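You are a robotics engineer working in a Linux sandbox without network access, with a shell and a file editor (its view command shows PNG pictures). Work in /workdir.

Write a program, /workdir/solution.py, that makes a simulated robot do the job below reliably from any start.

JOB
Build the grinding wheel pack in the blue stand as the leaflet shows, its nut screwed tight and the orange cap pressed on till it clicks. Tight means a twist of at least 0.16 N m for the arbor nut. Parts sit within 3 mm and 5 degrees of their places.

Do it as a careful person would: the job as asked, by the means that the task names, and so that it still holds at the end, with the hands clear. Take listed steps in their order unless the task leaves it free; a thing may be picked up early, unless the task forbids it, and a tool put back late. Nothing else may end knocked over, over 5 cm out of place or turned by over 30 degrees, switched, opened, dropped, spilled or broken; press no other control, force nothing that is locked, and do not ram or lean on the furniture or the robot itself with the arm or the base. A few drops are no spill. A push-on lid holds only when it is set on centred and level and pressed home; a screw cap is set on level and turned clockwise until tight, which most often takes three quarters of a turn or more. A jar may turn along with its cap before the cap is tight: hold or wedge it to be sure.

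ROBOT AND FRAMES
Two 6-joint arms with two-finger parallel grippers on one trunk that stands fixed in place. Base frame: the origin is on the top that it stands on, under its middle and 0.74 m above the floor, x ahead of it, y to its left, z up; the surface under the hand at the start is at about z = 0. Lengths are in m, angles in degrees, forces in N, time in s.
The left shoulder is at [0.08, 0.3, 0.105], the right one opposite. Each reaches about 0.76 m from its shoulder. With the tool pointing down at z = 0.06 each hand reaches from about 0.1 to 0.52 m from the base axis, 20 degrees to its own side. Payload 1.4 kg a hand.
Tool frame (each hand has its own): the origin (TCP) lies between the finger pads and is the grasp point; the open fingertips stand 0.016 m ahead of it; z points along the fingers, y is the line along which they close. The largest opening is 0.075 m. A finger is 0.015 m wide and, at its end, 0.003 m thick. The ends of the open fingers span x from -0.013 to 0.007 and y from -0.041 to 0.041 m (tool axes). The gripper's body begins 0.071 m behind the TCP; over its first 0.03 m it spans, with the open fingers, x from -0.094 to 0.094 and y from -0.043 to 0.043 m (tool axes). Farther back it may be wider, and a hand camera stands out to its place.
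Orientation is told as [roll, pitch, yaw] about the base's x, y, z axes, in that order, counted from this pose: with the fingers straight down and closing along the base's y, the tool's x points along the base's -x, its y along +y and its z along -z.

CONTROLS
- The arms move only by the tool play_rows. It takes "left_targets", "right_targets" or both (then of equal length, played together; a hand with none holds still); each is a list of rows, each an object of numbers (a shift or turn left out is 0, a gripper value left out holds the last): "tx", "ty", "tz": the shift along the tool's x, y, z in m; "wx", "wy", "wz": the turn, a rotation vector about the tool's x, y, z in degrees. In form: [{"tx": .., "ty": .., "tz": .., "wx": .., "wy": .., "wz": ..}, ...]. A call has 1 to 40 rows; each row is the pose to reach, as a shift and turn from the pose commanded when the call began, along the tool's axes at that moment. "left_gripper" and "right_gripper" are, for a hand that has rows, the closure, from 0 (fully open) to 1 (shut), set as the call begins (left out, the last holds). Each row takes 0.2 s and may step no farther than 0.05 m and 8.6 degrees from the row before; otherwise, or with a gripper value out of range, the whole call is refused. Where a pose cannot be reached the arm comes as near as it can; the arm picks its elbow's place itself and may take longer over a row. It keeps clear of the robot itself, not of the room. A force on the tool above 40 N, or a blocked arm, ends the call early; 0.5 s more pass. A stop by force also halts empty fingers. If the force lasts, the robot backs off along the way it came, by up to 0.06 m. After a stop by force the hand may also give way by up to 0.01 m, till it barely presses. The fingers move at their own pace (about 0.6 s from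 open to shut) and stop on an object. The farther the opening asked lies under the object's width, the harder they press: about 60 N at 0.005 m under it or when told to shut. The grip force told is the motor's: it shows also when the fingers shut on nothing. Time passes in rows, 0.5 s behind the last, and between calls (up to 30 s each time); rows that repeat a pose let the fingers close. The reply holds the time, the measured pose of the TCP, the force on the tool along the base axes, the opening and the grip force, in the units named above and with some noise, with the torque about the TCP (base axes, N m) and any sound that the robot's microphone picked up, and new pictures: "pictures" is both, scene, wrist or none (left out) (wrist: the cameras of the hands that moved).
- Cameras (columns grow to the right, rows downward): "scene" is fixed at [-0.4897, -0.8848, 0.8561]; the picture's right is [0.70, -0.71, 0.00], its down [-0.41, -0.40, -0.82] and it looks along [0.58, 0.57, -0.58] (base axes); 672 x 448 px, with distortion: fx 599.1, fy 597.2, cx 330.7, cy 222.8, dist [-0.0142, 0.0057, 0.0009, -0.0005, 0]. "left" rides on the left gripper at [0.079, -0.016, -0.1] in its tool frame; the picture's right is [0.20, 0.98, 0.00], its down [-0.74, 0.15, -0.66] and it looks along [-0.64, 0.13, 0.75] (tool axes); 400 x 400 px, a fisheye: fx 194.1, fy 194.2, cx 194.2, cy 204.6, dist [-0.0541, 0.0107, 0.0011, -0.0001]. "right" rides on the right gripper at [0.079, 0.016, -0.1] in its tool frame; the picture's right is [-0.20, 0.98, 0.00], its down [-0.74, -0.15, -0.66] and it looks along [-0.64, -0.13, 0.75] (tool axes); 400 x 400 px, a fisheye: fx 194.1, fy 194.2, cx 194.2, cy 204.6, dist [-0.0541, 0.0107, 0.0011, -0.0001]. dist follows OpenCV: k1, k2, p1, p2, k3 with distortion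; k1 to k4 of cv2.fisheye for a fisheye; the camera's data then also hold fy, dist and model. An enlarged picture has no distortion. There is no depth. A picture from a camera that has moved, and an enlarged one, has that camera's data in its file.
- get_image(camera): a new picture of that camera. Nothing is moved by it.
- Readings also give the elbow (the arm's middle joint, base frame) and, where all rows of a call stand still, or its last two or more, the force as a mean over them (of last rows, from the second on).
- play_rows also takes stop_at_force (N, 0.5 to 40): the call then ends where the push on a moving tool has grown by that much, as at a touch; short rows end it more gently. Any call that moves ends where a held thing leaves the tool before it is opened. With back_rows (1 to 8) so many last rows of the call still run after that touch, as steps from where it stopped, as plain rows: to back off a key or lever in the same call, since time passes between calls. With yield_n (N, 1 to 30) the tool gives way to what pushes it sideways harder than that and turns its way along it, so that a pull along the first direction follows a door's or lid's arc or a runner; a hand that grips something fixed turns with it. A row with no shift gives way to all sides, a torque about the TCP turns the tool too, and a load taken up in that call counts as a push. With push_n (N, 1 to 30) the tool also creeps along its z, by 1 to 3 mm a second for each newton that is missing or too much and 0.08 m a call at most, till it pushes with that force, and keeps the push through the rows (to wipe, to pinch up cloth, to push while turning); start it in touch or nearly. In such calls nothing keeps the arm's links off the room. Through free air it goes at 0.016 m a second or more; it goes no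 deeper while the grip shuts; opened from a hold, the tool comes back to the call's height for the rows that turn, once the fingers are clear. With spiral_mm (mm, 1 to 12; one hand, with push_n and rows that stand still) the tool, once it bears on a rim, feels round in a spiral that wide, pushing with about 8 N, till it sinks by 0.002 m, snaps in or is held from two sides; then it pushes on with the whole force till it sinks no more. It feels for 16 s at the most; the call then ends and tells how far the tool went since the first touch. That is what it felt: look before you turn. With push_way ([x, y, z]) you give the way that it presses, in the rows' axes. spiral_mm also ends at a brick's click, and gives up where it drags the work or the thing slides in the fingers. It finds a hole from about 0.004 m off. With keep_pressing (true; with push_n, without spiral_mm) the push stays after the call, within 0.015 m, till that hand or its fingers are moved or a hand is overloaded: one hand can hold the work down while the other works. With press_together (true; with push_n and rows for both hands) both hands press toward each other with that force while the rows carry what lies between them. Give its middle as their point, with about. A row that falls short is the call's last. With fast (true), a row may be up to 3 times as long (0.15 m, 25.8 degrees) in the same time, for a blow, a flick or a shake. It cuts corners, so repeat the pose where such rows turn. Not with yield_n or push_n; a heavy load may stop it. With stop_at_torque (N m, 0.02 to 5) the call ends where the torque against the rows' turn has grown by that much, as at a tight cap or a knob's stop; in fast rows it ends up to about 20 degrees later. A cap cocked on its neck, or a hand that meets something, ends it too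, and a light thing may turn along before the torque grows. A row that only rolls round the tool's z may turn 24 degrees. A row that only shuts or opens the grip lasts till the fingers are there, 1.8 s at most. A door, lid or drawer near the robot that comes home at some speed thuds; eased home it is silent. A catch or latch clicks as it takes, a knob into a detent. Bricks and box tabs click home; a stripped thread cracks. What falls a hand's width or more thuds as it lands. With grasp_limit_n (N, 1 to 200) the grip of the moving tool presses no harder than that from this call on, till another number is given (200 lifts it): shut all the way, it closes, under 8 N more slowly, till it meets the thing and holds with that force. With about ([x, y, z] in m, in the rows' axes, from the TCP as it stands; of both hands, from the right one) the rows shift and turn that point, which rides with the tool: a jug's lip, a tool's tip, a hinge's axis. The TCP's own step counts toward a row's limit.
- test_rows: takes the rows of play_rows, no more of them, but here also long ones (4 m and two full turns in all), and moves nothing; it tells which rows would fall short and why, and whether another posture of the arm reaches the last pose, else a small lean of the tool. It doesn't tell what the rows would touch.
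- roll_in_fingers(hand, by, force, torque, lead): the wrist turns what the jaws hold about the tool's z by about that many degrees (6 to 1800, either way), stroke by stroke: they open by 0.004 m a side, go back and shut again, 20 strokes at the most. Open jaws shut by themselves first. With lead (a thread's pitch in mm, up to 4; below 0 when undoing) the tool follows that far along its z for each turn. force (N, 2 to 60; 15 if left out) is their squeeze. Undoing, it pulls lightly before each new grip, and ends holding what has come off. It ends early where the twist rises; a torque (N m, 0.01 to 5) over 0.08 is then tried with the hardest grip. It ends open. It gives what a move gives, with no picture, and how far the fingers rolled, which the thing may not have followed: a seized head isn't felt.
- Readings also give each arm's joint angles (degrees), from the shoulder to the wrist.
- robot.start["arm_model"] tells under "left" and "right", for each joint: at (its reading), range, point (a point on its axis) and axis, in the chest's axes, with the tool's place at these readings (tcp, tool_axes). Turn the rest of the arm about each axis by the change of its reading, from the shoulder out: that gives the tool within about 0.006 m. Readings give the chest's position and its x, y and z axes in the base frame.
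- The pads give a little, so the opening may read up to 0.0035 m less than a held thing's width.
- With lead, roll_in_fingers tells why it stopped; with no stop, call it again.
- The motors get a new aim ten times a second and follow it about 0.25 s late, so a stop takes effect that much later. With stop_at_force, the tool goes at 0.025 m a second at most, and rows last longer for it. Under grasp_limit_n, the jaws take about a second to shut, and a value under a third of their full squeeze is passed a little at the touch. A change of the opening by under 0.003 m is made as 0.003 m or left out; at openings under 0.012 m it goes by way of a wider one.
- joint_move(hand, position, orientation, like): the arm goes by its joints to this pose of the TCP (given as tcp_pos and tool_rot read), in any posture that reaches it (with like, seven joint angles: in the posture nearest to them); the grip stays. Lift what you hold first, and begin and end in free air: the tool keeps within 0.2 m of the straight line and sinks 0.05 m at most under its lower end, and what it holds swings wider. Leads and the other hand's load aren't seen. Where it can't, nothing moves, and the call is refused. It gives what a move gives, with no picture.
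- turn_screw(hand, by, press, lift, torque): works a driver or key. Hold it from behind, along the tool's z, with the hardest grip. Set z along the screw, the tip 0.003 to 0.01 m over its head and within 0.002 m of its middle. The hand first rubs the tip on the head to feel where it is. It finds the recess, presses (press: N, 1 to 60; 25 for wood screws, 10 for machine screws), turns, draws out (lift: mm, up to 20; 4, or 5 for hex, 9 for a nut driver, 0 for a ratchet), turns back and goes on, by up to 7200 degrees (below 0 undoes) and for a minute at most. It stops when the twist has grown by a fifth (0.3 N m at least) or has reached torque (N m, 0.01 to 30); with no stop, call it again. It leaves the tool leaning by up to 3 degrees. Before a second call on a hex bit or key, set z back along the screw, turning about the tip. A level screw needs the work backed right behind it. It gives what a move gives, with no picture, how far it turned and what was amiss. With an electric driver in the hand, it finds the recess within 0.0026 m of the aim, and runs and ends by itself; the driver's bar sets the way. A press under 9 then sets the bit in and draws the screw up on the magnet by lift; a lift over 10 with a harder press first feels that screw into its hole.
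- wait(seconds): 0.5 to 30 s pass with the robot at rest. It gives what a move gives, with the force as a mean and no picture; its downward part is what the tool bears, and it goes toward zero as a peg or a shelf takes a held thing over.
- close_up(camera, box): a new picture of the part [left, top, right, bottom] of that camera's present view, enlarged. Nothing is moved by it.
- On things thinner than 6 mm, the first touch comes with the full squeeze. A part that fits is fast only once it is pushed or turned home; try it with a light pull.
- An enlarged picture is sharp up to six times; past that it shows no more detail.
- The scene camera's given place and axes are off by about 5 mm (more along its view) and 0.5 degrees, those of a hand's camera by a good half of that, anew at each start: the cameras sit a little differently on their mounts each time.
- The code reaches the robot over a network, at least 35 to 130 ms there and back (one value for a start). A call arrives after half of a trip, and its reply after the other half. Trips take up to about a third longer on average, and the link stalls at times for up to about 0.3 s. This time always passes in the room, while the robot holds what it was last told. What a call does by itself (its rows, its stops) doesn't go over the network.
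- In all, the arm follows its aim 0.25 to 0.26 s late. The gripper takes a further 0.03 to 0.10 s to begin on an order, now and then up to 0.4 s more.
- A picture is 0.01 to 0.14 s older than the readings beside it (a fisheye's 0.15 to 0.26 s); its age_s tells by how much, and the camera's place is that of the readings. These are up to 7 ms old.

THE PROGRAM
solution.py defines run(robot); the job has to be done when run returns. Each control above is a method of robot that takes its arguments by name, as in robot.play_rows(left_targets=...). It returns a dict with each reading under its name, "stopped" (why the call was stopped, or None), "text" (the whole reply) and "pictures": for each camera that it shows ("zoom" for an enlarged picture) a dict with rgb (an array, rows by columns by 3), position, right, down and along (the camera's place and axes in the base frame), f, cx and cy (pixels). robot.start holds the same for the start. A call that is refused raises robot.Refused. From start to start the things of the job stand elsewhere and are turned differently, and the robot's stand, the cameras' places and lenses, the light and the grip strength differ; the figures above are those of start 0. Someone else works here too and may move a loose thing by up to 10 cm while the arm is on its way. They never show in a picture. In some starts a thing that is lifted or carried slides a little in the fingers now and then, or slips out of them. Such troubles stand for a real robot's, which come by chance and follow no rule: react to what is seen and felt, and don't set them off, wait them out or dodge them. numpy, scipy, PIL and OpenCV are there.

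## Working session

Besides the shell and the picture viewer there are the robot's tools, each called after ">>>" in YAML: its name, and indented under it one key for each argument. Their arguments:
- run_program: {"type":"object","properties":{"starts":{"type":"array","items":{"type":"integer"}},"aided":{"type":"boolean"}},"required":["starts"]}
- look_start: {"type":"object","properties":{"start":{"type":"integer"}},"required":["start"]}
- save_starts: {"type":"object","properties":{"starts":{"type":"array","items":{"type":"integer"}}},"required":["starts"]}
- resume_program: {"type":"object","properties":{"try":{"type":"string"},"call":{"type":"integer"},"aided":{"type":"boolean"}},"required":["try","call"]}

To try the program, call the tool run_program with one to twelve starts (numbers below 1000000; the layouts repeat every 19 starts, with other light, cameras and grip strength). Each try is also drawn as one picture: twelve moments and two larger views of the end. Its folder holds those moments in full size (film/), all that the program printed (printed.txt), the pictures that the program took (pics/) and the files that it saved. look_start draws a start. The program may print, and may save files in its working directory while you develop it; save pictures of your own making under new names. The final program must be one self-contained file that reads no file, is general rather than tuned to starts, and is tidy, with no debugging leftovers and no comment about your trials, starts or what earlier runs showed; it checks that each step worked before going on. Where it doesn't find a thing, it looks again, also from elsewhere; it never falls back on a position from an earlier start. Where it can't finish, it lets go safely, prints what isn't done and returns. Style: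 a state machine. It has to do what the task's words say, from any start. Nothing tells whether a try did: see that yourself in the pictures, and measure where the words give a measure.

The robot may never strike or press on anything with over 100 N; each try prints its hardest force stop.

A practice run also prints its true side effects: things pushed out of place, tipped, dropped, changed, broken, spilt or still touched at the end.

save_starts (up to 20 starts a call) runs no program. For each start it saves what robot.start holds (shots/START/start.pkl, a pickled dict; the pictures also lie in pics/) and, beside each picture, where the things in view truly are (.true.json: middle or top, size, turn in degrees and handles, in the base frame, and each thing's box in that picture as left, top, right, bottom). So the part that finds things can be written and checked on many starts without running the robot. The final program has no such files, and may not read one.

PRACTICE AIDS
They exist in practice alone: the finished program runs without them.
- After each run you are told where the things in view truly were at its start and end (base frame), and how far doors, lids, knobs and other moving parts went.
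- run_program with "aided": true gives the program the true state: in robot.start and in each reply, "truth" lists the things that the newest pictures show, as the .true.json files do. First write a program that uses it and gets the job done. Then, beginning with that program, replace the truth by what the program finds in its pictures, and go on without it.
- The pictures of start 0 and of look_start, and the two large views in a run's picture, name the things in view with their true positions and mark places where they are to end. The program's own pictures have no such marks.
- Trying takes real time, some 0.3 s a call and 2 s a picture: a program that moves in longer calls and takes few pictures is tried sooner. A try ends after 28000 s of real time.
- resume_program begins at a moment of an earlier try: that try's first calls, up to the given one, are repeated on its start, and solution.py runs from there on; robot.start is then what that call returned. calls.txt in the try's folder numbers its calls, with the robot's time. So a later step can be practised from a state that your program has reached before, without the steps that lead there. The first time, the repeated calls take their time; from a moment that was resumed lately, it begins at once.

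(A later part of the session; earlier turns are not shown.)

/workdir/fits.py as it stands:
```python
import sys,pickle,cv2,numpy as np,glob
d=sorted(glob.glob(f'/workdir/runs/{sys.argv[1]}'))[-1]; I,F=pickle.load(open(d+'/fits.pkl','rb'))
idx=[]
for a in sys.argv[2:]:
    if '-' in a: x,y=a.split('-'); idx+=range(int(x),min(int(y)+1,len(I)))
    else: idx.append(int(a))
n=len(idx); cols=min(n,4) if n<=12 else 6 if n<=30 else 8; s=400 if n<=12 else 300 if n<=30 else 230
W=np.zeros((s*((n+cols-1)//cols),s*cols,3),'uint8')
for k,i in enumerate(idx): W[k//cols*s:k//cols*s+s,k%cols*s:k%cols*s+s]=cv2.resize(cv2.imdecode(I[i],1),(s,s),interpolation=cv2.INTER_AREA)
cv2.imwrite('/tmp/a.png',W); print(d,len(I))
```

>>> run_program:
  starts: [22,24,28,31,32,33,34,35,36,37,38,39]
  aided: true

```text
start 22: the program ran to its end; ended at 1051 s after 535 calls; force stops 0; side effects: none; picture: runs/039_start22/film.png
truly, at the start (base frame, m): arbor stand middle [0.266, 0.132, 0.023], turned -90.0 degrees; grinding arbor middle [0.363, -0.195, 0.087], turned -90.0 degrees; red spacer middle [0.241, -0.14, 0.013], turned 16.0 degrees; gold flat wheel middle [0.254, 0.256, 0.013], turned 78.0 degrees; blue spacer middle [0.404, 0.06, 0.008], turned -7.0 degrees; green bevel wheel middle [0.363, 0.455, 0.014], turned -90.0 degrees; red spacer middle [0.415, -0.121, 0.01], turned 169.0 degrees; purple cup wheel middle [0.171, 0.345, 0.009], turned -14.0 degrees; yellow spacer middle [0.454, -0.186, 0.011], turned 42.0 degrees; brass washer middle [0.4, 0.379, 0.012], turned -17.0 degrees; arbor nut middle [0.457, 0.463, 0.006], turned 55.0 degrees; thread cap middle [0.071, -0.126, 0.008], turned 157.0 degrees; wheel board middle [0.32, 0.37, 0.007],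 turned -90.0 degrees; spacer board middle [0.32, -0.11, 0.015], turned -90.0 degrees; leaflet middle [0.578, 0.103, 0.133], turned -96.0 degrees; duster middle [0.286, 0.642, 0.023], its own corners [[0.331, 0.68, 0.001], [0.387, 0.584, 0.002], [0.283, 0.656, 0.058], [0.262, 0.745, 0.001]], 23% lying open
truly, at the end (base frame, m): arbor stand middle [0.266, 0.132, 0.023], turned -90.0 degrees; grinding arbor middle [0.265, 0.132, 0.103], turned 112.0 degrees; gold flat wheel middle [0.265, 0.132, 0.08], turned 165.0 degrees; green bevel wheel middle [0.265, 0.132, 0.106], turned -13.0 degrees; purple cup wheel middle [0.265, 0.132, 0.131], turned 42.0 degrees; yellow spacer middle [0.265, 0.132, 0.139], turned -115.0 degrees; brass washer middle [0.265, 0.132, 0.154], turned 95.0 degrees; arbor nut middle [0.265, 0.132, 0.165], turned -155.0 degrees; thread cap middle [0.265, 0.132, 0.181], turned -122.0 degrees; wheel board middle [0.32, 0.37, 0.007], turned -90.0 degrees; duster middle [0.286, 0.642, 0.023], its own corners [[0.331, 0.68, 0.001], [0.387, 0.584, 0.002], [0.283, 0.656, 0.058], [0.262, 0.745, 0.001]], 23% lying open; spacer board middle [0.32, -0.11, 0.015], turned -90.0 degrees
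setback 116 insert arbor : the arbor caught on its way down
The wheel pack is built.
calls 535 cpu 66

start 24: the program ran to its end; ended at 1043 s after 545 calls; force stops 0; side effects: none; picture: runs/039_start24/film.png
truly, at the start (base frame, m): arbor stand middle [0.29, 0.13, 0.023], turned -90.0 degrees; grinding arbor middle [0.363, -0.195, 0.087], turned -90.0 degrees; red spacer middle [0.251, -0.176, 0.013], turned 111.0 degrees; gold flat wheel middle [0.237, 0.328, 0.013], turned -71.0 degrees; blue spacer middle [0.367, 0.028, 0.013], turned 98.0 degrees; green bevel wheel middle [0.362, 0.455, 0.014], turned -90.0 degrees; red spacer middle [0.515, -0.13, 0.005], turned -150.0 degrees; purple cup wheel middle [0.372, 0.255, 0.017], turned -62.0 degrees; yellow spacer middle [0.07, -0.114, 0.011], turned -91.0 degrees; brass washer middle [0.346, 0.335, 0.012], turned 152.0 degrees; arbor nut middle [0.241, 0.463, 0.014], turned 104.0 degrees; thread cap middle [0.284, -0.248, 0.012], turned -76.0 degrees; wheel board middle [0.32, 0.37, 0.007], turned -90.0 degrees; leaflet middle [0.551, 0.145, 0.133], turned -88.0 degrees; spacer board middle [0.32, -0.11, 0.015], turned -90.0 degrees; duster middle [0.286, 0.642, 0.023], its own corners [[0.331, 0.68, 0.001], [0.387, 0.584, 0.002], [0.283, 0.656, 0.058], [0.262, 0.745, 0.001]], 23% lying open
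truly, at the end (base frame, m): arbor stand middle [0.29, 0.13, 0.023], turned -90.0 degrees; grinding arbor middle [0.29, 0.13, 0.103], turned 106.0 degrees; gold flat wheel middle [0.29, 0.13, 0.08], turned 8.0 degrees; green bevel wheel middle [0.29, 0.13, 0.106], turned 2.0 degrees; purple cup wheel middle [0.29, 0.13, 0.131], turned 65.0 degrees; yellow spacer middle [0.29, 0.13, 0.139], turned -23.0 degrees; brass washer middle [0.29, 0.13, 0.154], turned -97.0 degrees; arbor nut middle [0.29, 0.13, 0.165], turned -126.0 degrees; thread cap middle [0.29, 0.13, 0.181], turned -40.0 degrees; duster middle [0.286, 0.642, 0.023], its own corners [[0.331, 0.68, 0.001], [0.387, 0.584, 0.002], [0.283, 0.656, 0.058], [0.262, 0.745, 0.001]], 23% lying open; wheel board middle [0.32, 0.37, 0.007], turned -90.0 degrees; spacer board middle [0.32, -0.11, 0.015], turned -90.0 degrees
setback 141 slide first red spacer : the first red spacer caught on its way down
The wheel pack is built.
calls 545 cpu 63

start 28: the program ran to its end; ended at 1037 s after 536 calls; force stops 0; side effects: none; picture: runs/039_start28/film.png
truly, at the start (base frame, m): arbor stand middle [0.282, -0.077, 0.023], turned -93.0 degrees; grinding arbor middle [0.366, -0.384, 0.087], turned -85.0 degrees; red spacer middle [0.237, -0.308, 0.013], turned 51.0 degrees; gold flat wheel middle [0.377, 0.117, 0.013], turned -180.0 degrees; blue spacer middle [0.337, -0.251, 0.016], turned -146.0 degrees; green bevel wheel middle [0.379, 0.245, 0.014], turned -95.0 degrees; red spacer middle [0.236, -0.381, 0.013], turned 136.0 degrees; purple cup wheel middle [0.283, 0.303, 0.015], turned 177.0 degrees; yellow spacer middle [0.154, -0.5, 0.011], turned -125.0 degrees; brass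 washer middle [0.396, -0.034, 0.004], turned -89.0 degrees; arbor nut middle [0.263, 0.031, 0.012], turned -92.0 degrees; thread cap middle [0.403, -0.202, 0.013], turned 46.0 degrees; spacer board middle [0.316, -0.303, 0.015], turned -85.0 degrees; wheel board middle [0.33, 0.164, 0.007], turned -95.0 degrees; duster middle [0.286, 0.442, 0.023], its own corners [[0.331, 0.48, 0.001], [0.387, 0.384, 0.002], [0.283, 0.456, 0.058], [0.262, 0.545, 0.001]], 23% lying open; leaflet middle [0.572, -0.095, 0.133], turned -91.0 degrees
truly, at the end (base frame, m): arbor stand middle [0.282, -0.077, 0.023], turned -93.0 degrees; grinding arbor middle [0.282, -0.077, 0.103], turned -119.0 degrees; red spacer middle [0.282, -0.077, 0.117], turned 40.0 degrees; gold flat wheel middle [0.282, -0.077, 0.08], turned 71.0 degrees; green bevel wheel middle [0.282, -0.077, 0.106], turned 130.0 degrees; purple cup wheel middle [0.282, -0.077, 0.131], turned -50.0 degrees; yellow spacer middle [0.282, -0.077, 0.139], turned -114.0 degrees; brass washer middle [0.282, -0.077, 0.154], turned 177.0 degrees; arbor nut middle [0.282, -0.077, 0.165], turned -167.0 degrees; thread cap middle [0.282, -0.077, 0.181], turned 71.0 degrees; duster middle [0.286, 0.442, 0.023], its own corners [[0.331, 0.48, 0.001], [0.387, 0.384, 0.002], [0.283, 0.456, 0.058], [0.262, 0.545, 0.001]], 23% lying open; spacer board middle [0.316, -0.303, 0.015], turned -85.0 degrees; wheel board middle [0.328, 0.163, 0.007], turned -95.0 degrees
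setback 291 pick yellow spacer : the yellow spacer is not where it was expected
The wheel pack is built.
calls 536 cpu 67

start 31: the program ran to its end; ended at 1060 s after 569 calls; force stops 0; side effects: none; picture: runs/039_start31/film.png
truly, at the start (base frame, m): arbor stand middle [0.295, 0.012, 0.023], turned -88.0 degrees; grinding arbor middle [0.363, -0.295, 0.087], turned -90.0 degrees; red spacer middle [0.479, -0.233, 0.005], turned -108.0 degrees; gold flat wheel middle [0.114, 0.152, 0.005], turned 170.0 degrees; blue spacer middle [0.244, -0.353, 0.012], turned 24.0 degrees; green bevel wheel middle [0.368, 0.338, 0.014], turned -90.0 degrees; red spacer middle [0.411, -0.405, 0.005], turned 126.0 degrees; purple cup wheel middle [0.38, 0.183, 0.017], turned 2.0 degrees; yellow spacer middle [0.223, -0.168, 0.016], turned 96.0 degrees; brass washer middle [0.495, 0.406, 0.004], turned 43.0 degrees; arbor nut middle [0.292, 0.193, 0.014], turned -32.0 degrees; thread cap middle [0.422, -0.145, 0.008], turned -118.0 degrees; wheel board middle [0.326, 0.253, 0.007], turned -90.0 degrees; spacer board middle [0.32, -0.21, 0.015], turned -90.0 degrees; duster middle [0.286, 0.542, 0.023], its own corners [[0.331, 0.58, 0.001], [0.387, 0.484, 0.002], [0.283, 0.556, 0.058], [0.262, 0.645, 0.001]], 23% lying open; leaflet middle [0.583, 0.022, 0.133], turned -95.0 degrees
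truly, at the end (base frame, m): arbor stand middle [0.295, 0.011, 0.023], turned -88.0 degrees; grinding arbor middle [0.295, 0.011, 0.103], turned 161.0 degrees; gold flat wheel middle [0.295, 0.012, 0.08], turned -31.0 degrees; green bevel wheel middle [0.295, 0.011, 0.106], turned 58.0 degrees; purple cup wheel middle [0.295, 0.012, 0.131], turned 180.0 degrees; yellow spacer middle [0.295, 0.011, 0.139], turned -36.0 degrees; brass washer middle [0.295, 0.011, 0.154], turned -172.0 degrees; arbor nut middle [0.295, 0.011, 0.165], turned -144.0 degrees; thread cap middle [0.295, 0.011, 0.181], turned -68.0 degrees; duster middle [0.286, 0.542, 0.023], its own corners [[0.331, 0.58, 0.001], [0.387, 0.484, 0.002], [0.283, 0.556, 0.058], [0.262, 0.645, 0.001]], 23% lying open; wheel board middle [0.326, 0.253, 0.007], turned -90.0 degrees; spacer board middle [0.32, -0.21, 0.015], turned -90.0 degrees
setback 119 pick first red spacer : the first red spacer is not where it was expected
The wheel pack is built.
calls 569 cpu 64

start 32: the program ran to its end; ended at 1008 s after 543 calls; force stops 0; side effects: none; picture: runs/039_start32/film.png
truly, at the start (base frame, m): arbor stand middle [0.318, -0.088, 0.023], turned -88.0 degrees; grinding arbor middle [0.363, -0.395, 0.087], turned -90.0 degrees; red spacer middle [0.16, -0.405, 0.005], turned -116.0 degrees; gold flat wheel middle [0.072, 0.078, 0.005], turned 6.0 degrees; blue spacer middle [0.154, -0.114, 0.008], turned 140.0 degrees; green bevel wheel middle [0.38, 0.244, 0.014], turned -90.0 degrees; red spacer middle [0.235, -0.401, 0.013], turned -26.0 degrees; purple cup wheel middle [0.155, 0.063, 0.009], turned 97.0 degrees; yellow spacer middle [0.235, -0.343, 0.019], turned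 -81.0 degrees; brass washer middle [0.163, 0.22, 0.004], turned 143.0 degrees; arbor nut middle [0.36, 0.069, 0.014], turned 62.0 degrees; thread cap middle [0.309, -0.271, 0.016], turned 153.0 degrees; spacer board middle [0.32, -0.31, 0.015], turned -90.0 degrees; wheel board middle [0.338, 0.159, 0.007], turned -90.0 degrees; duster middle [0.286, 0.442, 0.023], its own corners [[0.331, 0.48, 0.001], [0.387, 0.384, 0.002], [0.283, 0.456, 0.058], [0.262, 0.545, 0.001]], 23% lying open; leaflet middle [0.584, -0.06, 0.133], turned -91.0 degrees
truly, at the end (base frame, m): arbor stand middle [0.318, -0.088, 0.023], turned -88.0 degrees; grinding arbor middle [0.318, -0.088, 0.103], turned 148.0 degrees; red spacer middle [0.318, -0.088, 0.117], turned -123.0 degrees; gold flat wheel middle [0.318, -0.088, 0.08], turned -75.0 degrees; blue spacer middle [0.318, -0.088, 0.093], turned -23.0 degrees; green bevel wheel middle [0.318, -0.088, 0.106], turned 48.0 degrees; purple cup wheel middle [0.318, -0.088, 0.131], turned -69.0 degrees; yellow spacer middle [0.318, -0.088, 0.139], turned -173.0 degrees; brass washer middle [0.318, -0.088, 0.154], turned -113.0 degrees; arbor nut middle [0.318, -0.088, 0.165], turned -77.0 degrees; thread cap middle [0.318, -0.088, 0.181], turned -174.0 degrees; duster middle [0.286, 0.442, 0.023], its own corners [[0.331, 0.48, 0.001], [0.387, 0.384, 0.002], [0.283, 0.456, 0.058], [0.262, 0.545, 0.001]], 23% lying open; spacer board middle [0.32, -0.31, 0.015], turned -90.0 degrees; wheel board middle [0.338, 0.159, 0.007], turned -90.0 degrees
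setback 148 pick gold flat wheel : ): the held thing left the tool; the commanded pos
The wheel pack is built.
calls 543 cpu 58

start 33: the program ran to its end; ended at 1034 s after 544 calls; force stops 0; side effects: none; picture: runs/039_start33/film.png
truly, at the start (base frame, m): arbor stand middle [0.221, -0.13, 0.023], turned -97.0 degrees; grinding arbor middle [0.313, -0.445, 0.087], turned -90.0 degrees; red spacer middle [0.296, -0.585, 0.005], turned 154.0 degrees; gold flat wheel middle [0.185, 0.056, 0.013], turned -168.0 degrees; blue spacer middle [0.058, -0.464, 0.008], turned -158.0 degrees; green bevel wheel middle [0.306, 0.198, 0.014], turned -89.0 degrees; red spacer middle [0.346, -0.237, 0.013], turned -58.0 degrees; purple cup wheel middle [0.12, 0.162, 0.009], turned 142.0 degrees; yellow spacer middle [0.341, -0.089, 0.011], turned -76.0 degrees; brass washer middle [0.33, 0.071, 0.012], turned 165.0 degrees; arbor nut middle [0.221, 0.231, 0.014], turned 140.0 degrees; thread cap middle [0.198, -0.443, 0.016], turned -159.0 degrees; spacer board middle [0.27, -0.36, 0.015], turned -90.0 degrees; duster middle [0.236, 0.392, 0.023], its own corners [[0.281, 0.43, 0.001], [0.337, 0.334, 0.002], [0.233, 0.406, 0.058], [0.212, 0.495, 0.001]], 23% lying open; leaflet middle [0.507, -0.101, 0.133], turned -86.0 degrees; wheel board middle [0.264, 0.112, 0.007], turned -89.0 degrees
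truly, at the end (base frame, m): arbor stand middle [0.221, -0.13, 0.023], turned -97.0 degrees; grinding arbor middle [0.221, -0.13, 0.103], turned 130.0 degrees; gold flat wheel middle [0.221, -0.131, 0.08], turned -29.0 degrees; green bevel wheel middle [0.222, -0.131, 0.106], turned 11.0 degrees; purple cup wheel middle [0.222, -0.13, 0.131], turned -164.0 degrees; yellow spacer middle [0.222, -0.13, 0.139], turned 96.0 degrees; brass washer middle [0.222, -0.13, 0.154], turned -68.0 degrees; arbor nut middle [0.221, -0.13, 0.165], turned -45.0 degrees; thread cap middle [0.221, -0.13, 0.181], turned -42.0 degrees; duster middle [0.236, 0.392, 0.023], its own corners [[0.281, 0.43, 0.001], [0.337, 0.334, 0.002], [0.233, 0.406, 0.058], [0.212, 0.495, 0.001]], 23% lying open; spacer board middle [0.27, -0.36, 0.015], turned -90.0 degrees; wheel board middle [0.264, 0.112, 0.007], turned -89.0 degrees
setback 276 pick purple cup wheel : something holds the hand back
setback 306 pick yellow spacer : the yellow spacer is not where it was expected
The wheel pack is built.
calls 544 cpu 63

start 34: the program ran to its end; ended at 1073 s after 568 calls; force stops 0; side effects: none; picture: runs/039_start34/film.png
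truly, at the start (base frame, m): arbor stand middle [0.297, 0.033, 0.023], turned -88.0 degrees; grinding arbor middle [0.363, -0.295, 0.087], turned -90.0 degrees; red spacer middle [0.458, -0.275, 0.005], turned -28.0 degrees; gold flat wheel middle [0.289, 0.206, 0.013], turned -168.0 degrees; blue spacer middle [0.282, -0.185, 0.016], turned -101.0 degrees; green bevel wheel middle [0.354, 0.338, 0.014], turned -92.0 degrees; red spacer middle [0.227, -0.415, 0.005], turned -70.0 degrees; purple cup wheel middle [0.232, 0.361, 0.017], turned -21.0 degrees; yellow spacer middle [0.254, -0.088, 0.019], turned 14.0 degrees; brass washer middle [0.357, 0.454, 0.004], turned 174.0 degrees; arbor nut middle [0.527, 0.308, 0.006], turned 37.0 degrees; thread cap middle [0.087, -0.138, 0.008], turned -150.0 degrees; wheel board middle [0.309, 0.254, 0.007], turned -92.0 degrees; spacer board middle [0.32, -0.21, 0.015], turned -90.0 degrees; duster middle [0.286, 0.542, 0.023], its own corners [[0.331, 0.58, 0.001], [0.387, 0.484, 0.002], [0.283, 0.556, 0.058], [0.262, 0.645, 0.001]], 23% lying open; leaflet middle [0.574, 0.04, 0.133], turned -90.0 degrees
truly, at the end (base frame, m): arbor stand middle [0.297, 0.033, 0.023], turned -88.0 degrees; grinding arbor middle [0.297, 0.033, 0.103], turned 117.0 degrees; red spacer middle [0.297, 0.033, 0.117], turned -177.0 degrees; gold flat wheel middle [0.297, 0.033, 0.08], turned -56.0 degrees; blue spacer middle [0.297, 0.033, 0.093], turned 84.0 degrees; green bevel wheel middle [0.297, 0.033, 0.106], turned 10.0 degrees; purple cup wheel middle [0.297, 0.033, 0.131], turned 67.0 degrees; yellow spacer middle [0.297, 0.033, 0.139], turned -180.0 degrees; brass washer middle [0.297, 0.033, 0.154], turned -180.0 degrees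; arbor nut middle [0.297, 0.033, 0.165], turned -78.0 degrees; thread cap middle [0.297, 0.033, 0.181], turned -146.0 degrees; duster middle [0.286, 0.542, 0.023], its own corners [[0.331, 0.58, 0.001], [0.387, 0.484, 0.002], [0.283, 0.556, 0.058], [0.262, 0.645, 0.001]], 23% lying open; wheel board middle [0.309, 0.254, 0.007], turned -92.0 degrees; spacer board middle [0.32, -0.21, 0.015], turned -90.0 degrees
setback 293 align purple cup wheel : ): the held thing left the tool; the commanded pos
The wheel pack is built.
calls 568 cpu 67

start 35: the program ran to its end; ended at 1059 s after 556 calls; force stops 0; side effects: none; picture: runs/039_start35/film.png
truly, at the start (base frame, m): arbor stand middle [0.287, -0.168, 0.023], turned -86.0 degrees; grinding arbor middle [0.363, -0.495, 0.087], turned -90.0 degrees; red spacer middle [0.22, -0.435, 0.009], turned 99.0 degrees; gold flat wheel middle [0.235, 0.162, 0.013], turned 116.0 degrees; blue spacer middle [0.282, -0.381, 0.016], turned -164.0 degrees; green bevel wheel middle [0.362, 0.155, 0.014], turned -90.0 degrees; red spacer middle [0.412, -0.227, 0.005], turned -50.0 degrees; purple cup wheel middle [0.135, 0.014, 0.009], turned 132.0 degrees; yellow spacer middle [0.359, -0.552, 0.015], turned -96.0 degrees; brass washer middle [0.421, -0.047, 0.009], turned -91.0 degrees; arbor nut middle [0.506, 0.169, 0.006], turned 139.0 degrees; thread cap middle [0.191, -0.286, 0.008], turned -36.0 degrees; duster middle [0.286, 0.342, 0.023], its own corners [[0.331, 0.38, 0.001], [0.387, 0.284, 0.002], [0.283, 0.356, 0.058], [0.262, 0.445, 0.001]], 23% lying open; spacer board middle [0.32, -0.41, 0.015], turned -90.0 degrees; leaflet middle [0.575, -0.164, 0.133], turned -91.0 degrees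; wheel board middle [0.32, 0.07, 0.007], turned -90.0 degrees
truly, at the end (base frame, m): arbor stand middle [0.288, -0.168, 0.023], turned -86.0 degrees; grinding arbor middle [0.288, -0.168, 0.103], turned 112.0 degrees; gold flat wheel middle [0.288, -0.168, 0.08], turned -135.0 degrees; blue spacer middle [0.288, -0.168, 0.093], turned 35.0 degrees; green bevel wheel middle [0.288, -0.168, 0.106], turned 9.0 degrees; purple cup wheel middle [0.288, -0.168, 0.131], turned 143.0 degrees; yellow spacer middle [0.288, -0.168, 0.139], turned 114.0 degrees; brass washer middle [0.288, -0.168, 0.154], turned 54.0 degrees; arbor nut middle [0.288, -0.168, 0.165], turned -166.0 degrees; thread cap middle [0.288, -0.168, 0.181], turned 78.0 degrees; duster middle [0.286, 0.342, 0.023], its own corners [[0.331, 0.38, 0.001], [0.387, 0.284, 0.002], [0.283, 0.356, 0.058], [0.262, 0.445, 0.001]], 23% lying open; spacer board middle [0.32, -0.41, 0.015], turned -90.0 degrees; wheel board middle [0.32, 0.07, 0.007], turned -90.0 degrees
The wheel pack is built.
calls 556 cpu 66

start 36: the program ran to its end; ended at 555 s after 308 calls; force stops 0; side effects: none; picture: runs/039_start36/film.png
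truly, at the start (base frame, m): arbor stand middle [0.29, 0.03, 0.023], turned -90.0 degrees; grinding arbor middle [0.355, -0.312, 0.087], turned -80.0 degrees; red spacer middle [0.394, -0.006, 0.005], turned -88.0 degrees; gold flat wheel middle [0.112, 0.155, 0.005], turned 41.0 degrees; blue spacer middle [0.399, -0.216, 0.013], turned 1.0 degrees; green bevel wheel middle [0.362, 0.355, 0.014], turned -90.0 degrees; red spacer middle [0.365, -0.081, 0.009], turned -167.0 degrees; purple cup wheel middle [0.503, 0.334, 0.009], turned -67.0 degrees; yellow spacer middle [0.485, -0.339, 0.011], turned -109.0 degrees; brass washer middle [0.334, 0.141, 0.012], turned 72.0 degrees; arbor nut middle [0.275, 0.396, 0.014], turned 105.0 degrees; thread cap middle [0.322, -0.093, 0.013], turned -176.0 degrees; wheel board middle [0.32, 0.27, 0.007], turned -90.0 degrees; spacer board middle [0.307, -0.231, 0.015], turned -86.0 degrees; leaflet middle [0.535, 0.038, 0.133], turned -91.0 degrees; duster middle [0.286, 0.542, 0.023], its own corners [[0.331, 0.58, 0.001], [0.387, 0.484, 0.002], [0.283, 0.556, 0.058], [0.262, 0.645, 0.001]], 23% lying open
truly, at the end (base frame, m): arbor stand middle [0.29, 0.03, 0.023], turned -90.0 degrees; grinding arbor middle [0.29, 0.03, 0.103], turned -24.0 degrees; gold flat wheel middle [0.29, 0.03, 0.08], turned 3.0 degrees; green bevel wheel middle [0.29, 0.03, 0.106], turned -151.0 degrees; red spacer middle [0.29, 0.03, 0.117], turned -157.0 degrees; purple cup wheel middle [0.503, 0.334, 0.009], turned -67.0 degrees; yellow spacer middle [0.485, -0.339, 0.011], turned -109.0 degrees; brass washer middle [0.334, 0.141, 0.012], turned 72.0 degrees; arbor nut middle [0.275, 0.396, 0.014], turned 104.0 degrees; duster middle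 [0.286, 0.542, 0.023], its own corners [[0.331, 0.58, 0.001], [0.387, 0.484, 0.002], [0.283, 0.556, 0.058], [0.262, 0.645, 0.001]], 23% lying open; spacer board middle [0.307, -0.231, 0.015], turned -86.0 degrees; wheel board middle [0.32, 0.27, 0.007], turned -90.0 degrees
setback 177 slide first red spacer : the first red spacer caught on its way down
setback 306 pick purple cup wheel : no hand can get at the purple cup wheel
setback 307 pick purple cup wheel : no hand can get at the purple cup wheel
setback 307 pick purple cup wheel : no hand can get at the purple cup wheel
setback 307 pick purple cup wheel : no hand can get at the purple cup wheel
setback 307 pick purple cup wheel : no hand can get at the purple cup wheel
setback 307 pick purple cup wheel : no hand can get at the purple cup wheel
setback 307 pick purple cup wheel : no hand can get at the purple cup wheel
setback 307 pick purple cup wheel : no hand can get at the purple cup wheel
setback 307 pick purple cup wheel : no hand can get at the purple cup wheel
setback 307 pick purple cup wheel : no hand can get at the purple cup wheel
setback 307 pick purple cup wheel : no hand can get at the purple cup wheel
setback 307 pick purple cup wheel : no hand can get at the purple cup wheel
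Not done (no hand can get at the purple cup wheel): purple cup wheel, yellow spacer, brass washer, arbor nut, orange cap
calls 308 cpu 78

start 37: the program ran to its end; ended at 462 s after 309 calls; force stops 0; side effects: none; picture: runs/039_start37/film.png
truly, at the start (base frame, m): arbor stand middle [0.284, 0.113, 0.023], turned -94.0 degrees; grinding arbor middle [0.363, -0.195, 0.087], turned -90.0 degrees; red spacer middle [0.239, -0.286, 0.005], turned -64.0 degrees; gold flat wheel middle [0.314, 0.297, 0.013], turned 25.0 degrees; blue spacer middle [0.571, -0.129, 0.008], turned 160.0 degrees; green bevel wheel middle [0.363, 0.455, 0.014], turned -90.0 degrees; red spacer middle [0.174, -0.06, 0.005], turned -8.0 degrees; purple cup wheel middle [0.162, 0.332, 0.009], turned 86.0 degrees; yellow spacer middle [0.401, -0.074, 0.019], turned -23.0 degrees; brass washer middle [0.392, 0.334, 0.012], turned 37.0 degrees; arbor nut middle [0.487, 0.39, 0.006], turned 172.0 degrees; thread cap middle [0.336, -0.297, 0.008], turned 89.0 degrees; wheel board middle [0.32, 0.37, 0.007], turned -90.0 degrees; spacer board middle [0.32, -0.11, 0.015], turned -90.0 degrees; leaflet middle [0.582, 0.125, 0.133], turned -87.0 degrees; duster middle [0.286, 0.642, 0.023], its own corners [[0.331, 0.68, 0.001], [0.387, 0.584, 0.002], [0.283, 0.656, 0.058], [0.262, 0.745, 0.001]], 23% lying open
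truly, at the end (base frame, m): arbor stand middle [0.284, 0.113, 0.023], turned -94.0 degrees; grinding arbor middle [0.284, 0.113, 0.103], turned -53.0 degrees; red spacer middle [0.239, -0.286, 0.005], turned -64.0 degrees; gold flat wheel middle [0.284, 0.113, 0.08], turned -29.0 degrees; blue spacer middle [0.195, 0.002, 0.008], turned 147.0 degrees; green bevel wheel middle [0.362, 0.455, 0.014], turned -90.0 degrees; purple cup wheel middle [0.162, 0.332, 0.009], turned 86.0 degrees; yellow spacer middle [0.401, -0.074, 0.019], turned -23.0 degrees; brass washer middle [0.392, 0.334, 0.012], turned 37.0 degrees; arbor nut middle [0.487, 0.39, 0.006], turned 172.0 degrees; thread cap middle [0.336, -0.297, 0.008], turned 89.0 degrees; duster middle [0.286, 0.642, 0.023], its own corners [[0.331, 0.68, 0.001], [0.387, 0.584, 0.002], [0.283, 0.656, 0.058], [0.262, 0.745, 0.001]], 23% lying open; wheel board middle [0.32, 0.37, 0.007], turned -90.0 degrees; spacer board middle [0.32, -0.11, 0.015], turned -90.0 degrees
setback 209 slide blue spacer : the blue spacer caught on its way down
setback 218 slide blue spacer : the blue spacer caught on its way down
setback 226 slide blue spacer : the blue spacer caught on its way down
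setback 234 slide blue spacer : the blue spacer caught on its way down
setback 242 slide blue spacer : the blue spacer caught on its way down
setback 250 slide blue spacer : the blue spacer caught on its way down
setback 259 slide blue spacer : the blue spacer caught on its way down
setback 270 slide blue spacer : the blue spacer caught on its way down
setback 278 slide blue spacer : the blue spacer caught on its way down
setback 286 slide blue spacer : the blue spacer caught on its way down
setback 294 slide blue spacer : the blue spacer caught on its way down
setback 302 slide blue spacer : the blue spacer caught on its way down
Not done (the blue spacer caught on its way down): blue spacer, green bevel wheel, second red spacer, purple cup wheel, yellow spacer, brass washer, arbor nut, orange cap
calls 309 cpu 44

start 38: the program ran to its end; ended at 1033 s after 551 calls; force stops 0; side effects: none; picture: runs/039_start38/film.png
truly, at the start (base frame, m): arbor stand middle [0.298, -0.087, 0.023], turned -88.0 degrees; grinding arbor middle [0.363, -0.395, 0.087], turned -90.0 degrees; red spacer middle [0.398, -0.262, 0.013], turned 62.0 degrees; gold flat wheel middle [0.388, 0.064, 0.013], turned 117.0 degrees; blue spacer middle [0.411, -0.088, 0.008], turned -166.0 degrees; green bevel wheel middle [0.363, 0.255, 0.014], turned -90.0 degrees; red spacer middle [0.228, -0.253, 0.011], turned 53.0 degrees; purple cup wheel middle [0.16, 0.065, 0.009], turned -88.0 degrees; yellow spacer middle [0.137, -0.247, 0.011], turned 71.0 degrees; brass washer middle [0.49, 0.229, 0.004], turned 126.0 degrees; arbor nut middle [0.082, 0.131, 0.006], turned 92.0 degrees; thread cap middle [0.162, -0.507, 0.008], turned 155.0 degrees; spacer board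 middle [0.32, -0.31, 0.015], turned -90.0 degrees; wheel board middle [0.32, 0.17, 0.007], turned -90.0 degrees; duster middle [0.286, 0.442, 0.023], its own corners [[0.331, 0.48, 0.001], [0.387, 0.384, 0.002], [0.283, 0.456, 0.058], [0.262, 0.545, 0.001]], 23% lying open; leaflet middle [0.568, -0.076, 0.133], turned -95.0 degrees
truly, at the end (base frame, m): arbor stand middle [0.298, -0.086, 0.023], turned -88.0 degrees; gold flat wheel middle [0.298, -0.087, 0.08], turned -113.0 degrees; green bevel wheel middle [0.298, -0.087, 0.106], turned 11.0 degrees; red spacer middle [0.298, -0.087, 0.117], turned -74.0 degrees; purple cup wheel middle [0.298, -0.087, 0.131], turned 75.0 degrees; yellow spacer middle [0.299, -0.087, 0.139], turned -90.0 degrees; brass washer middle [0.299, -0.087, 0.154], turned -132.0 degrees; arbor nut middle [0.298, -0.087, 0.165], turned -126.0 degrees; thread cap middle [0.298, -0.087, 0.181], turned -102.0 degrees; duster middle [0.286, 0.442, 0.023], its own corners [[0.331, 0.48, 0.001], [0.387, 0.384, 0.002], [0.283, 0.456, 0.058], [0.262, 0.545, 0.001]], 23% lying open; wheel board middle [0.32, 0.171, 0.007], turned -90.0 degrees; spacer board middle [0.32, -0.31, 0.015], turned -90.0 degrees
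The wheel pack is built.
calls 551 cpu 67

start 39: the program ran to its end; ended at 1049 s after 549 calls; force stops 0; side effects: none; picture: runs/039_start39/film.png
truly, at the start (base frame, m): arbor stand middle [0.31, 0.021, 0.023], turned -92.0 degrees; grinding arbor middle [0.363, -0.295, 0.087], turned -90.0 degrees; red spacer middle [0.262, -0.328, 0.013], turned 22.0 degrees; gold flat wheel middle [0.339, 0.155, 0.013], turned -30.0 degrees; blue spacer middle [0.098, -0.132, 0.008], turned 111.0 degrees; green bevel wheel middle [0.372, 0.346, 0.014], turned -91.0 degrees; red spacer middle [0.459, -0.251, 0.005], turned -8.0 degrees; purple cup wheel middle [0.182, 0.302, 0.009], turned 165.0 degrees; yellow spacer middle [0.2, -0.123, 0.011], turned -24.0 degrees; brass washer middle [0.432, 0.134, 0.008], turned 0.0 degrees; arbor nut middle [0.512, 0.312, 0.006], turned -141.0 degrees; thread cap middle [0.164, -0.011, 0.008], turned 136.0 degrees; wheel board middle [0.328, 0.262, 0.007], turned -91.0 degrees; spacer board middle [0.32, -0.21, 0.015], turned -90.0 degrees; duster middle [0.286, 0.542, 0.023], its own corners [[0.331, 0.58, 0.001], [0.387, 0.484, 0.002], [0.283, 0.556, 0.058], [0.262, 0.645, 0.001]], 23% lying open; leaflet middle [0.566, 0.049, 0.133], turned -91.0 degrees
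truly, at the end (base frame, m): arbor stand middle [0.31, 0.021, 0.023], turned -92.0 degrees; grinding arbor middle [0.309, 0.021, 0.103], turned 141.0 degrees; gold flat wheel middle [0.309, 0.021, 0.08], turned 131.0 degrees; green bevel wheel middle [0.309, 0.021, 0.106], turned 37.0 degrees; purple cup wheel middle [0.309, 0.021, 0.131], turned -89.0 degrees; yellow spacer middle [0.309, 0.021, 0.139], turned -179.0 degrees; brass washer middle [0.309, 0.021, 0.154], turned -168.0 degrees; arbor nut middle [0.309, 0.021, 0.165], turned 41.0 degrees; thread cap middle [0.309, 0.021, 0.181], turned 160.0 degrees; duster middle [0.286, 0.542, 0.023], its own corners [[0.331, 0.58, 0.001], [0.387, 0.484, 0.002], [0.283, 0.556, 0.058], [0.262, 0.645, 0.001]], 23% lying open; wheel board middle [0.328, 0.262, 0.007], turned -91.0 degrees; spacer board middle [0.32, -0.21, 0.015], turned -90.0 degrees
setback 328 pick brass washer : ): the held thing left the tool; the commanded pos
The wheel pack is built.
calls 549 cpu 63
```

```bash
cd /workdir; awk '/== pick blue/{f=1} f{print} /^\[236/{exit}' runs/039_start37/log.txt | grep -v "WAIT\|colour\|TEXT" | cut -c1-200 | head -64
```

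```text
[185 303s] == pick blue spacer
[185 303s]   grasp right turn 60 lean 42 lift 0.0 0.0
[186 308s]     move l 18 miss [-1.5  2.7  0.6  0.4  0.4 -0.2] lead [ 0.3 -0.8 -1.2  1.2  0.2 -0.9] F [ 1.1 -0.4 -2.7] T [0.12, -0.01, -0.06] z 250.6
[187 310s]     grip (np.float64(0.046),) gap 46.0 0.0
[189 315s]     move r 20 miss [ 0.8 -2.3 -0.2 -0.4 -0.  -0.6] lead [ 0.5  1.8 -1.3 -0.5 -1.4 -1.3] F [-6.2  0.3 -0.1] T [-0.15, 0.1, -0.13] z 56.6
[190 315s]   fit#97 blue spacer m 0.86 at [ 561.5 -125.    -0. ] tilt 0.4 moved [ 1.   2.2 -0.1  0.8 -0.2  0. ] | vs truth [-9.5  3.9 -0.5] tilt 0
[190 315s]   note blue spacer [ 561.5 -125.    -0. ]
[190 315s]   grasp right turn 60 lean 42 lift 0.0 0.0
[192 317s]     move r 1 miss [-0.2 -0.8  0.5 -0.4 -0.1 -0. ] lead [ 0.4  1.9  0.  -0.8 -1.6 -1. ] F [-2.3 -1.2  1.1] T [-0.12, 0.1, -0.07] z 57.0
[193 320s]     move r 5 miss [-0.6  0.5 -0.8  0.2 -0.1  0.4] lead [ 0.   1.9  0.6 -0.7 -1.3  0.6] F [0.1 0.7 3.4] T [-0.11, 0.03, 0.01] z 23.8
[194 320s]   fit#98 blue spacer m 0.72 at [ 561.8 -124.8    0.2] tilt 0.9 moved [ 0.2  0.2  0.2  0.6  0.1 -0. ] | vs truth [-9.3  4.1 -0.3] tilt 0
[194 320s]   note blue spacer [ 561.8 -124.8    0.2]
[195 321s]     move r 1 miss [-1.5 -0.  -2.2  0.8  0.9 -0.1] lead [-0.2  1.5  0.9 -1.1 -0.3  0.6] F [ 3.7 -0.9  5.2] T [-0.14, -0.06, -0.03] z 18.4
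[196 323s]     move r 1 miss [-1.6  1.1 -1.5  0.8  0.5  0.1] lead [ 0.5 -2.   0.6 -1.   1.5 -1.1] F [11.5 -0.3  1.2] T [0.06, 0.16, -0.04] z 19.1
[197 324s]     move r 1 miss [-1.   0.1 -2.   0.   0.2  0.3] lead [ 0.5 -2.2 -1.3 -0.2  1.6 -0.7] F [ 0.  -1.1 -4. ] T [0.12, 0.06, -0.03] z 18.6
[198 325s]     move r 1 miss [ 0.1 -0.7 -0.5 -0.4 -0.2  0.1] lead [ 0.4 -2.2 -1.4 -0.7  1.2  1. ] F [ 3.5 -0.2 -2.4] T [0.1, 0.06, 0.06] z 20.2
[199 327s]     grip (0.0,) gap 30.4 55.1
[200 329s]     move r 4 miss [-0.9 -0.7 -3.6 -0.2  0.4 -0.2] lead [-0.5 -2.  -1.7  1.4 -1.5  0.6] F [-1.   0.2 -3.4] T [-0.08, -0.16, 0.02] z 45.1
[201 329s]   fit#99 blue spacer m 0.52 at [ 559.1 -129.1   27.2] tilt 1.2 moved [-1.4 -3.8  2.6 -1.1  0.6 -0.1] | vs truth [-10.8  -1.1   2.7] tilt 1
[201 329s] == align blue spacer
[202 335s]     move r 20 miss [-0.1 -0.3 -1.  -0.3  0.4 -0.2] lead [ 0.5  1.2  1.1 -1.2 -1.3 -1.2] F [ 0.3 -2.1  0.8] T [-0.1, 0.03, -0.14] z 215.9
[203 337s]     move r 1 miss [ 0.1  0.9 -2.1 -0.5  0.2  0.2] lead [ 0.4 -2.2  1.5 -1.5 -0.4 -1. ] F [5.2 8.2 5. ] T [-0.1, 0.07, -0.08] z 208.8
[204 337s]   fit#100 blue spacer m 0.54 at [274.  113.5 190.7] tilt 0.4 moved [ 0.3  0.3 -0.2  0.2 -0.   0. ] | vs truth [-12.   -4.4   4.2] tilt 1
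[205 337s]   fit#101 stand m 0.77 at [273.7 113.1   2.8] tilt 0.7 moved [-0.   0.6  2.8  0.3  0.7 -0.2] 
[205 337s] == slide blue spacer
[206 339s]     move r 1 miss [-0.2 -0.4 -0.1  0.1 -0.3  0.2] lead [-0.5 -1.8  0.9 -1.  -1.3  1. ] F [3.5 7.2 4.1] T [-0.14, -0.04, 0.0] z 205.7
[207 339s]   fit#102 stand m 0.77 at [274.7 112.3   2.3] tilt 0.7 moved [ 1.  -0.8  2.3  0.2  0.6 -0.1] 
[208 341s]     move r 7 miss [ 0.2  0.6  6.5  1.2 -0.6  0. ] lead [-0.5 -0.7  0.9 -0.4 -0.4  0.9] F [1.  4.3 2.7] T [-0.02, -0.12, 0.02] z 194.3
[209 344s]     move r 9 miss [ 2.   6.3 10.   2.1 -0.9 -0. ] lead [-0.1  1.7  1.8  0.2  0.6  0.7] F [0.9 0.8 6.6] T [-0.12, 0.02, 0.06] z 179.8
[209 344s] !! SETBACK the blue spacer caught on its way down
[209 344s] == recover blue spacer
[210 346s]     move r 3 miss [-0.4  0.1 -1.4  0.   0.1 -0. ] lead [-0.2  1.5 -1.6  1.4  0.6  0.6] F [-3.5 -5.6 -5.4] T [0.08, -0.04, 0.08] z 209.4
[210 346s] == align blue spacer
[211 348s]     move r 1 miss [ 0.3 -0.  -1.   0.2  0.5  0.5] lead [ 0.8  1.4 -1.4  1.2  1.5 -0.8] F [-3.4 -7.8 -5.1] T [0.13, 0.04, 0.02] z 216.1
[212 349s]     move r 1 miss [-1.5  0.9 -2.  -0.3  0.2  0.5] lead [ 0.5 -1.9  1.2 -1.3  1.3  1.2] F [5.1 6.1 4.2] T [-0.04, 0.07, 0.1] z 209.1
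[213 349s]   fit#103 blue spacer m 0.48 at [272.3 111.9 191.1] tilt 3.5 moved [-0.8 -1.2  0.1 -2.9  1.3 -0. ] | vs truth [-11.5  -4.7   3.6] tilt 3
[214 349s]   fit#104 stand m 0.77 at [274.  112.5   2.6] tilt 0.4 moved [-0.7  0.3  2.6  0.1  0.4 -0. ] 
[214 349s] == slide blue spacer
[215 351s]     move r 1 miss [-0.9  0.6 -0.4 -0.1  0.1 -0.2] lead [-0.7 -2.   1.4 -1.5 -1.6  0.9] F [3.4 8.5 3.8] T [-0.13, -0.04, -0.02] z 204.9
[216 352s]     move r 1 miss [-0.4 -0.2 -0.2  0.2  0.3 -0.2] lead [-0.7 -1.9  1.2 -1.4 -1.4 -1.3] F [2.4 8.  4. ] T [-0.1, 0.04, -0.14] z 205.1
[217 352s]   fit#105 stand m 0.76 at [274.  112.7   2.1] tilt 0.5 moved [ 0.   0.2  2.1  0.2  0.5 -0.2] 
[218 355s]     move r 7 miss [ 1.8  4.2 14.5  2.4 -1.   0.1] lead [-0.6 -0.8  2.1 -0.4 -1.1 -1.2] F [2.3 5.6 5.2] T [-0.1, 0.06, -0.13] z 201.6
[218 355s] !! SETBACK the blue spacer caught on its way down
[218 355s] == recover blue spacer
[219 356s]     move r 1 miss [ 1.1 -0.3 -0.  -0.  -0.1  0. ] lead [-0.5  1.3 -1.2  1.2 -1.1 -0.9] F [-4.  -5.6 -5.6] T [0.05, -0.06, -0.13] z 210.6
[219 356s] == align blue spacer
[220 358s]     move r 1 miss [-0.5 -0.8 -0.8 -0.1  0.   0.1] lead [ 0.5  1.5 -1.6  1.2  1.2 -1.1] F [-2.7 -7.2 -6.9] T [0.13, 0.02, 0.0] z 216.0
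[221 359s]     move r 1 miss [-0.1  0.4 -0.8  0.  -0.1  0.1] lead [ 0.4  0.4  1.1 -1.1  1.2 -0.5] F [1.5 2.2 2.4] T [-0.03, 0.15, 0.04] z 209.9
[222 359s]   fit#106 blue spacer m 0.50 at [273.8 113.  192.2] tilt 0.2 moved [-0.2 -0.2  0.  -0.1 -0.1 -0. ] | vs truth [-12.3  -5.    2.7] tilt 1
[223 359s]   fit#107 stand m 0.75 at [273.7 112.7   1.7] tilt 0.5 moved [-0.3 -0.   1.7  0.1  0.5  0.2] 
[223 359s] == slide blue spacer
[224 361s]     move r 1 miss [ 0.2  0.7  0.9  0.1 -0.   0.2] lead [-0.6 -0.6  1.4 -1.3 -1.2  1.1] F [1.8 3.4 3.5] T [-0.16, -0.05, -0.01] z 205.3
[225 361s]   fit#108 stand m 0.74 at [273.9 112.8   1.4] tilt 0.5 moved [ 0.2  0.1  1.4  0.1  0.5 -0. ] 
[226 364s]     move r 7 miss [ 2.5  3.2 14.3  2.5 -1.1 -0.1] lead [-0.  -0.5  1.7  0.   0.8  0.9] F [3.2 4.9 7.1] T [-0.19, 0.01, 0.05] z 201.6
[226 364s] !! SETBACK the blue spacer caught on its way down
[226 364s] == recover blue spacer
[227 365s]     move r 1 miss [-0.7  0.5 -0.5  0.1 -0.1  0.2] lead [-0.1  1.5 -1.7  1.5  0.8  1. ] F [-3.1 -7.  -5.1] T [0.07, -0.1, 0.06] z 210.0
[227 365s] == align blue spacer
[228 366s]     move r 1 miss [-0.1  1.   1.2  0.4 -0.3  0.2] lead [ 0.4  1.6 -1.6  1.7  1.2 -0.9] F [-2.5 -6.2 -4.8] T [0.17, 0.02, -0.05] z 217.9
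[229 368s]     move r 1 miss [ 0.4 -0.5 -0.7 -0.2 -0.1  0. ] lead [-0.5  0.6  1.3 -1.4  0.9  0.6] F [0.8 1.  3.2] T [-0.08, 0.06, 0.06] z 210.1
[230 368s]   fit#109 blue spacer m 0.50 at [274.3 112.3 192.3] tilt 0.3 moved [ 0.1  0.1 -0.  -0.  -0.   0. ] | vs truth [-11.7  -5.7   2.8] tilt 1
[231 368s]   fit#110 stand m 0.75 at [274.7 112.2   1.8] tilt 0.5 moved [ 0.8 -0.6  1.8  0.1  0.5 -0.1] 
[231 368s] == slide blue spacer
[232 370s]     move r 1 miss [ 0.5  0.1 -1.4  0.1  0.3  0.1] lead [-0.4 -0.9  1.2 -1.2 -0.9  1. ] F [2.2 5.4 2.9] T [-0.15, -0.08, 0.02] z 203.2
```

```bash
cd /workdir; awk '/== pick purple/{f=1} f{print}' runs/039_start36/log.txt | grep -v "WAIT\|colour" | cut -c1-300 | head -12; grep "purple" runs/039_start36/log.txt | head -5 | cut -c1-200; grep "purple" runs/037_start17/log.txt | head -8 | cut -c1-200;  grep -A3 "== pick purple" runs/037_start17/log.txt | cut -c1-200
```

```text
[306 518s] == pick purple cup wheel
[306 518s] !! SETBACK no hand can get at the purple cup wheel
[306 518s] == recover purple cup wheel
[307 523s]     grip (np.float64(0.07200000000000001),) gap 71.7 0.0
[307 523s] == pick purple cup wheel
[307 523s] !! SETBACK no hand can get at the purple cup wheel
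[307 523s] == recover purple cup wheel
[307 523s] == pick purple cup wheel
[307 523s] !! SETBACK no hand can get at the purple cup wheel
[307 523s] == recover purple cup wheel
[307 523s] == pick purple cup wheel
[307 523s] !! SETBACK no hand can get at the purple cup wheel
[127 226s]   fit#83 purple cup wheel m 0.69 at [495.2 343.2  -5.5] tilt 0.9 moved [15.2 -2.8 -9.5  0.8  0.3 -1.2] | vs truth [-7.7  9.1 -6. ] tilt 0
[127 226s]     colour purple cup wheel 0.82
[127 226s]   note purple cup wheel [495.2 343.2  -5.5]
[306 518s] == pick purple cup wheel
[306 518s] !! SETBACK no hand can get at the purple cup wheel
[265 263s]   fit#63 purple cup wheel m 0.80 at [497.6 344.8  -1.2] tilt 0.4 moved [13.6  6.8 -5.2  0.4 -0.2  0.2] | vs truth [-5.4 10.7 -1.7] tilt 0
[265 263s]     colour purple cup wheel 0.88
[265 263s]   note purple cup wheel [497.6 344.8  -1.2]
[666 681s] == pick purple cup wheel
[677 698s]   fit#126 purple cup wheel m 0.70 at [496.6 340.9  -2.4] tilt 0.5 moved [-1.  -3.9 -2.6 -0.1  0.5 -1. ] | vs truth [-6.4  6.8 -2.9] tilt 0
[677 698s]     colour purple cup wheel 0.84
[677 698s]   note purple cup wheel [496.6 340.9  -2.4]
[688 707s]   fit#127 purple cup wheel m 0.67 at [496.8 341.5  -2. ] tilt 0.5 moved [ 0.2  0.7  0.4  0.1 -0.  -0. ] | vs truth [-6.1  7.5 -2.5] tilt 0
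[666 681s] == pick purple cup wheel
[666 681s]   grasp left turn -60 lean 30 lift 0.0 0.0
[667 687s]     move r 20 miss [-1.6  1.2  0.3  0.8 -0.5 -1.3] lead [-0.  -0.7  0.9  0.9 -0.7 -0.3] F [3.3 0.2 3.7] T [-0.12, -0.02, -0.09] z 250.3
[669 693s]     move l 21 miss [ 1.   0.3  2.9 -0.  -0.4  0.3] lead [-0.8  1.5 -1.2 -1.7  1.   0.9] F [-9.2 -2.  -0.9] T [0.02, 0.16, 0.06] z 62.5
```

```bash
cd /workdir; python fits.py 039_start37 97-104; grep -A12 "== map" runs/039_start36/log.txt | grep -v move| cut -c1-200; grep "other m" runs/039_start36/log.txt | tail -30 | sort -k6 -n | tail -12 | cut -c1-150
```

```text
/workdir/runs/039_start37 138
[37 72s] == map arbor
[17 37s]   fit#4 other m 0.67 at [183.5  82.7 210.2] tilt 159.9 moved [-0.1 -0.1  0.1  0.1 -0.  -0. ] 
[57 107s]   fit#26 other m 0.68 at [ 307.8 -228.6   -0.7] tilt 0.1 moved [  7.8 -10.6  -0.7   0.1   0.    4.7] 
[57 107s]   fit#31 other m 0.70 at [ 308.3 -225.3   -2. ] tilt 0.1 moved [ 8.3 -7.3 -2.  -0.   0.1  5.3] 
[57 107s]   fit#34 other m 0.70 at [441.9 143.7   0.5] tilt 0.1 moved [-18.1   5.7   0.5  -0.1  -0.1   7.6] 
[57 107s]   fit#17 other m 0.71 at [316.  277.6  -1.2] tilt 0.1 moved [ 4.  -0.4 -1.2  0.   0.1  0.8] 
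[30 62s]   fit#11 other m 0.72 at [ 239.7 -124.7  209.5] tilt 160.3 moved [-0.1 -0.1  0.1 -0.  -0.2  0.1] 
[27 57s]   fit#9 other m 0.78 at [126.5 -91.7 208.5] tilt 157.8 moved [-6.6  1.   1.1 -0.1 -0.   0. ] 
[57 107s]   fit#23 other m 0.78 at [313.7 279.   -0.6] tilt 0.1 moved [ 1.7  1.  -0.6 -0.1  0.   0.9] 
[57 107s]   fit#32 other m 0.79 at [ 309.8 -226.1   -1.1] tilt 0.1 moved [ 9.8 -8.1 -1.1 -0.   0.1  5.1] 
[57 107s]   fit#18 other m 0.82 at [314.  278.   -2.2] tilt 0.1 moved [ 2.   0.  -2.2  0.   0.1  0.5] 
[57 107s]   fit#24 other m 0.83 at [318.2 282.1  -0.2] tilt 0.0 moved [ 6.2  4.1 -0.2 -0.   0.   0.8] 
[57 107s]   fit#25 other m 0.83 at [ 310.7 -234.     0.1] tilt 0.0 moved [ 10.7 -16.    0.1   0.    0.    5. ] 
```

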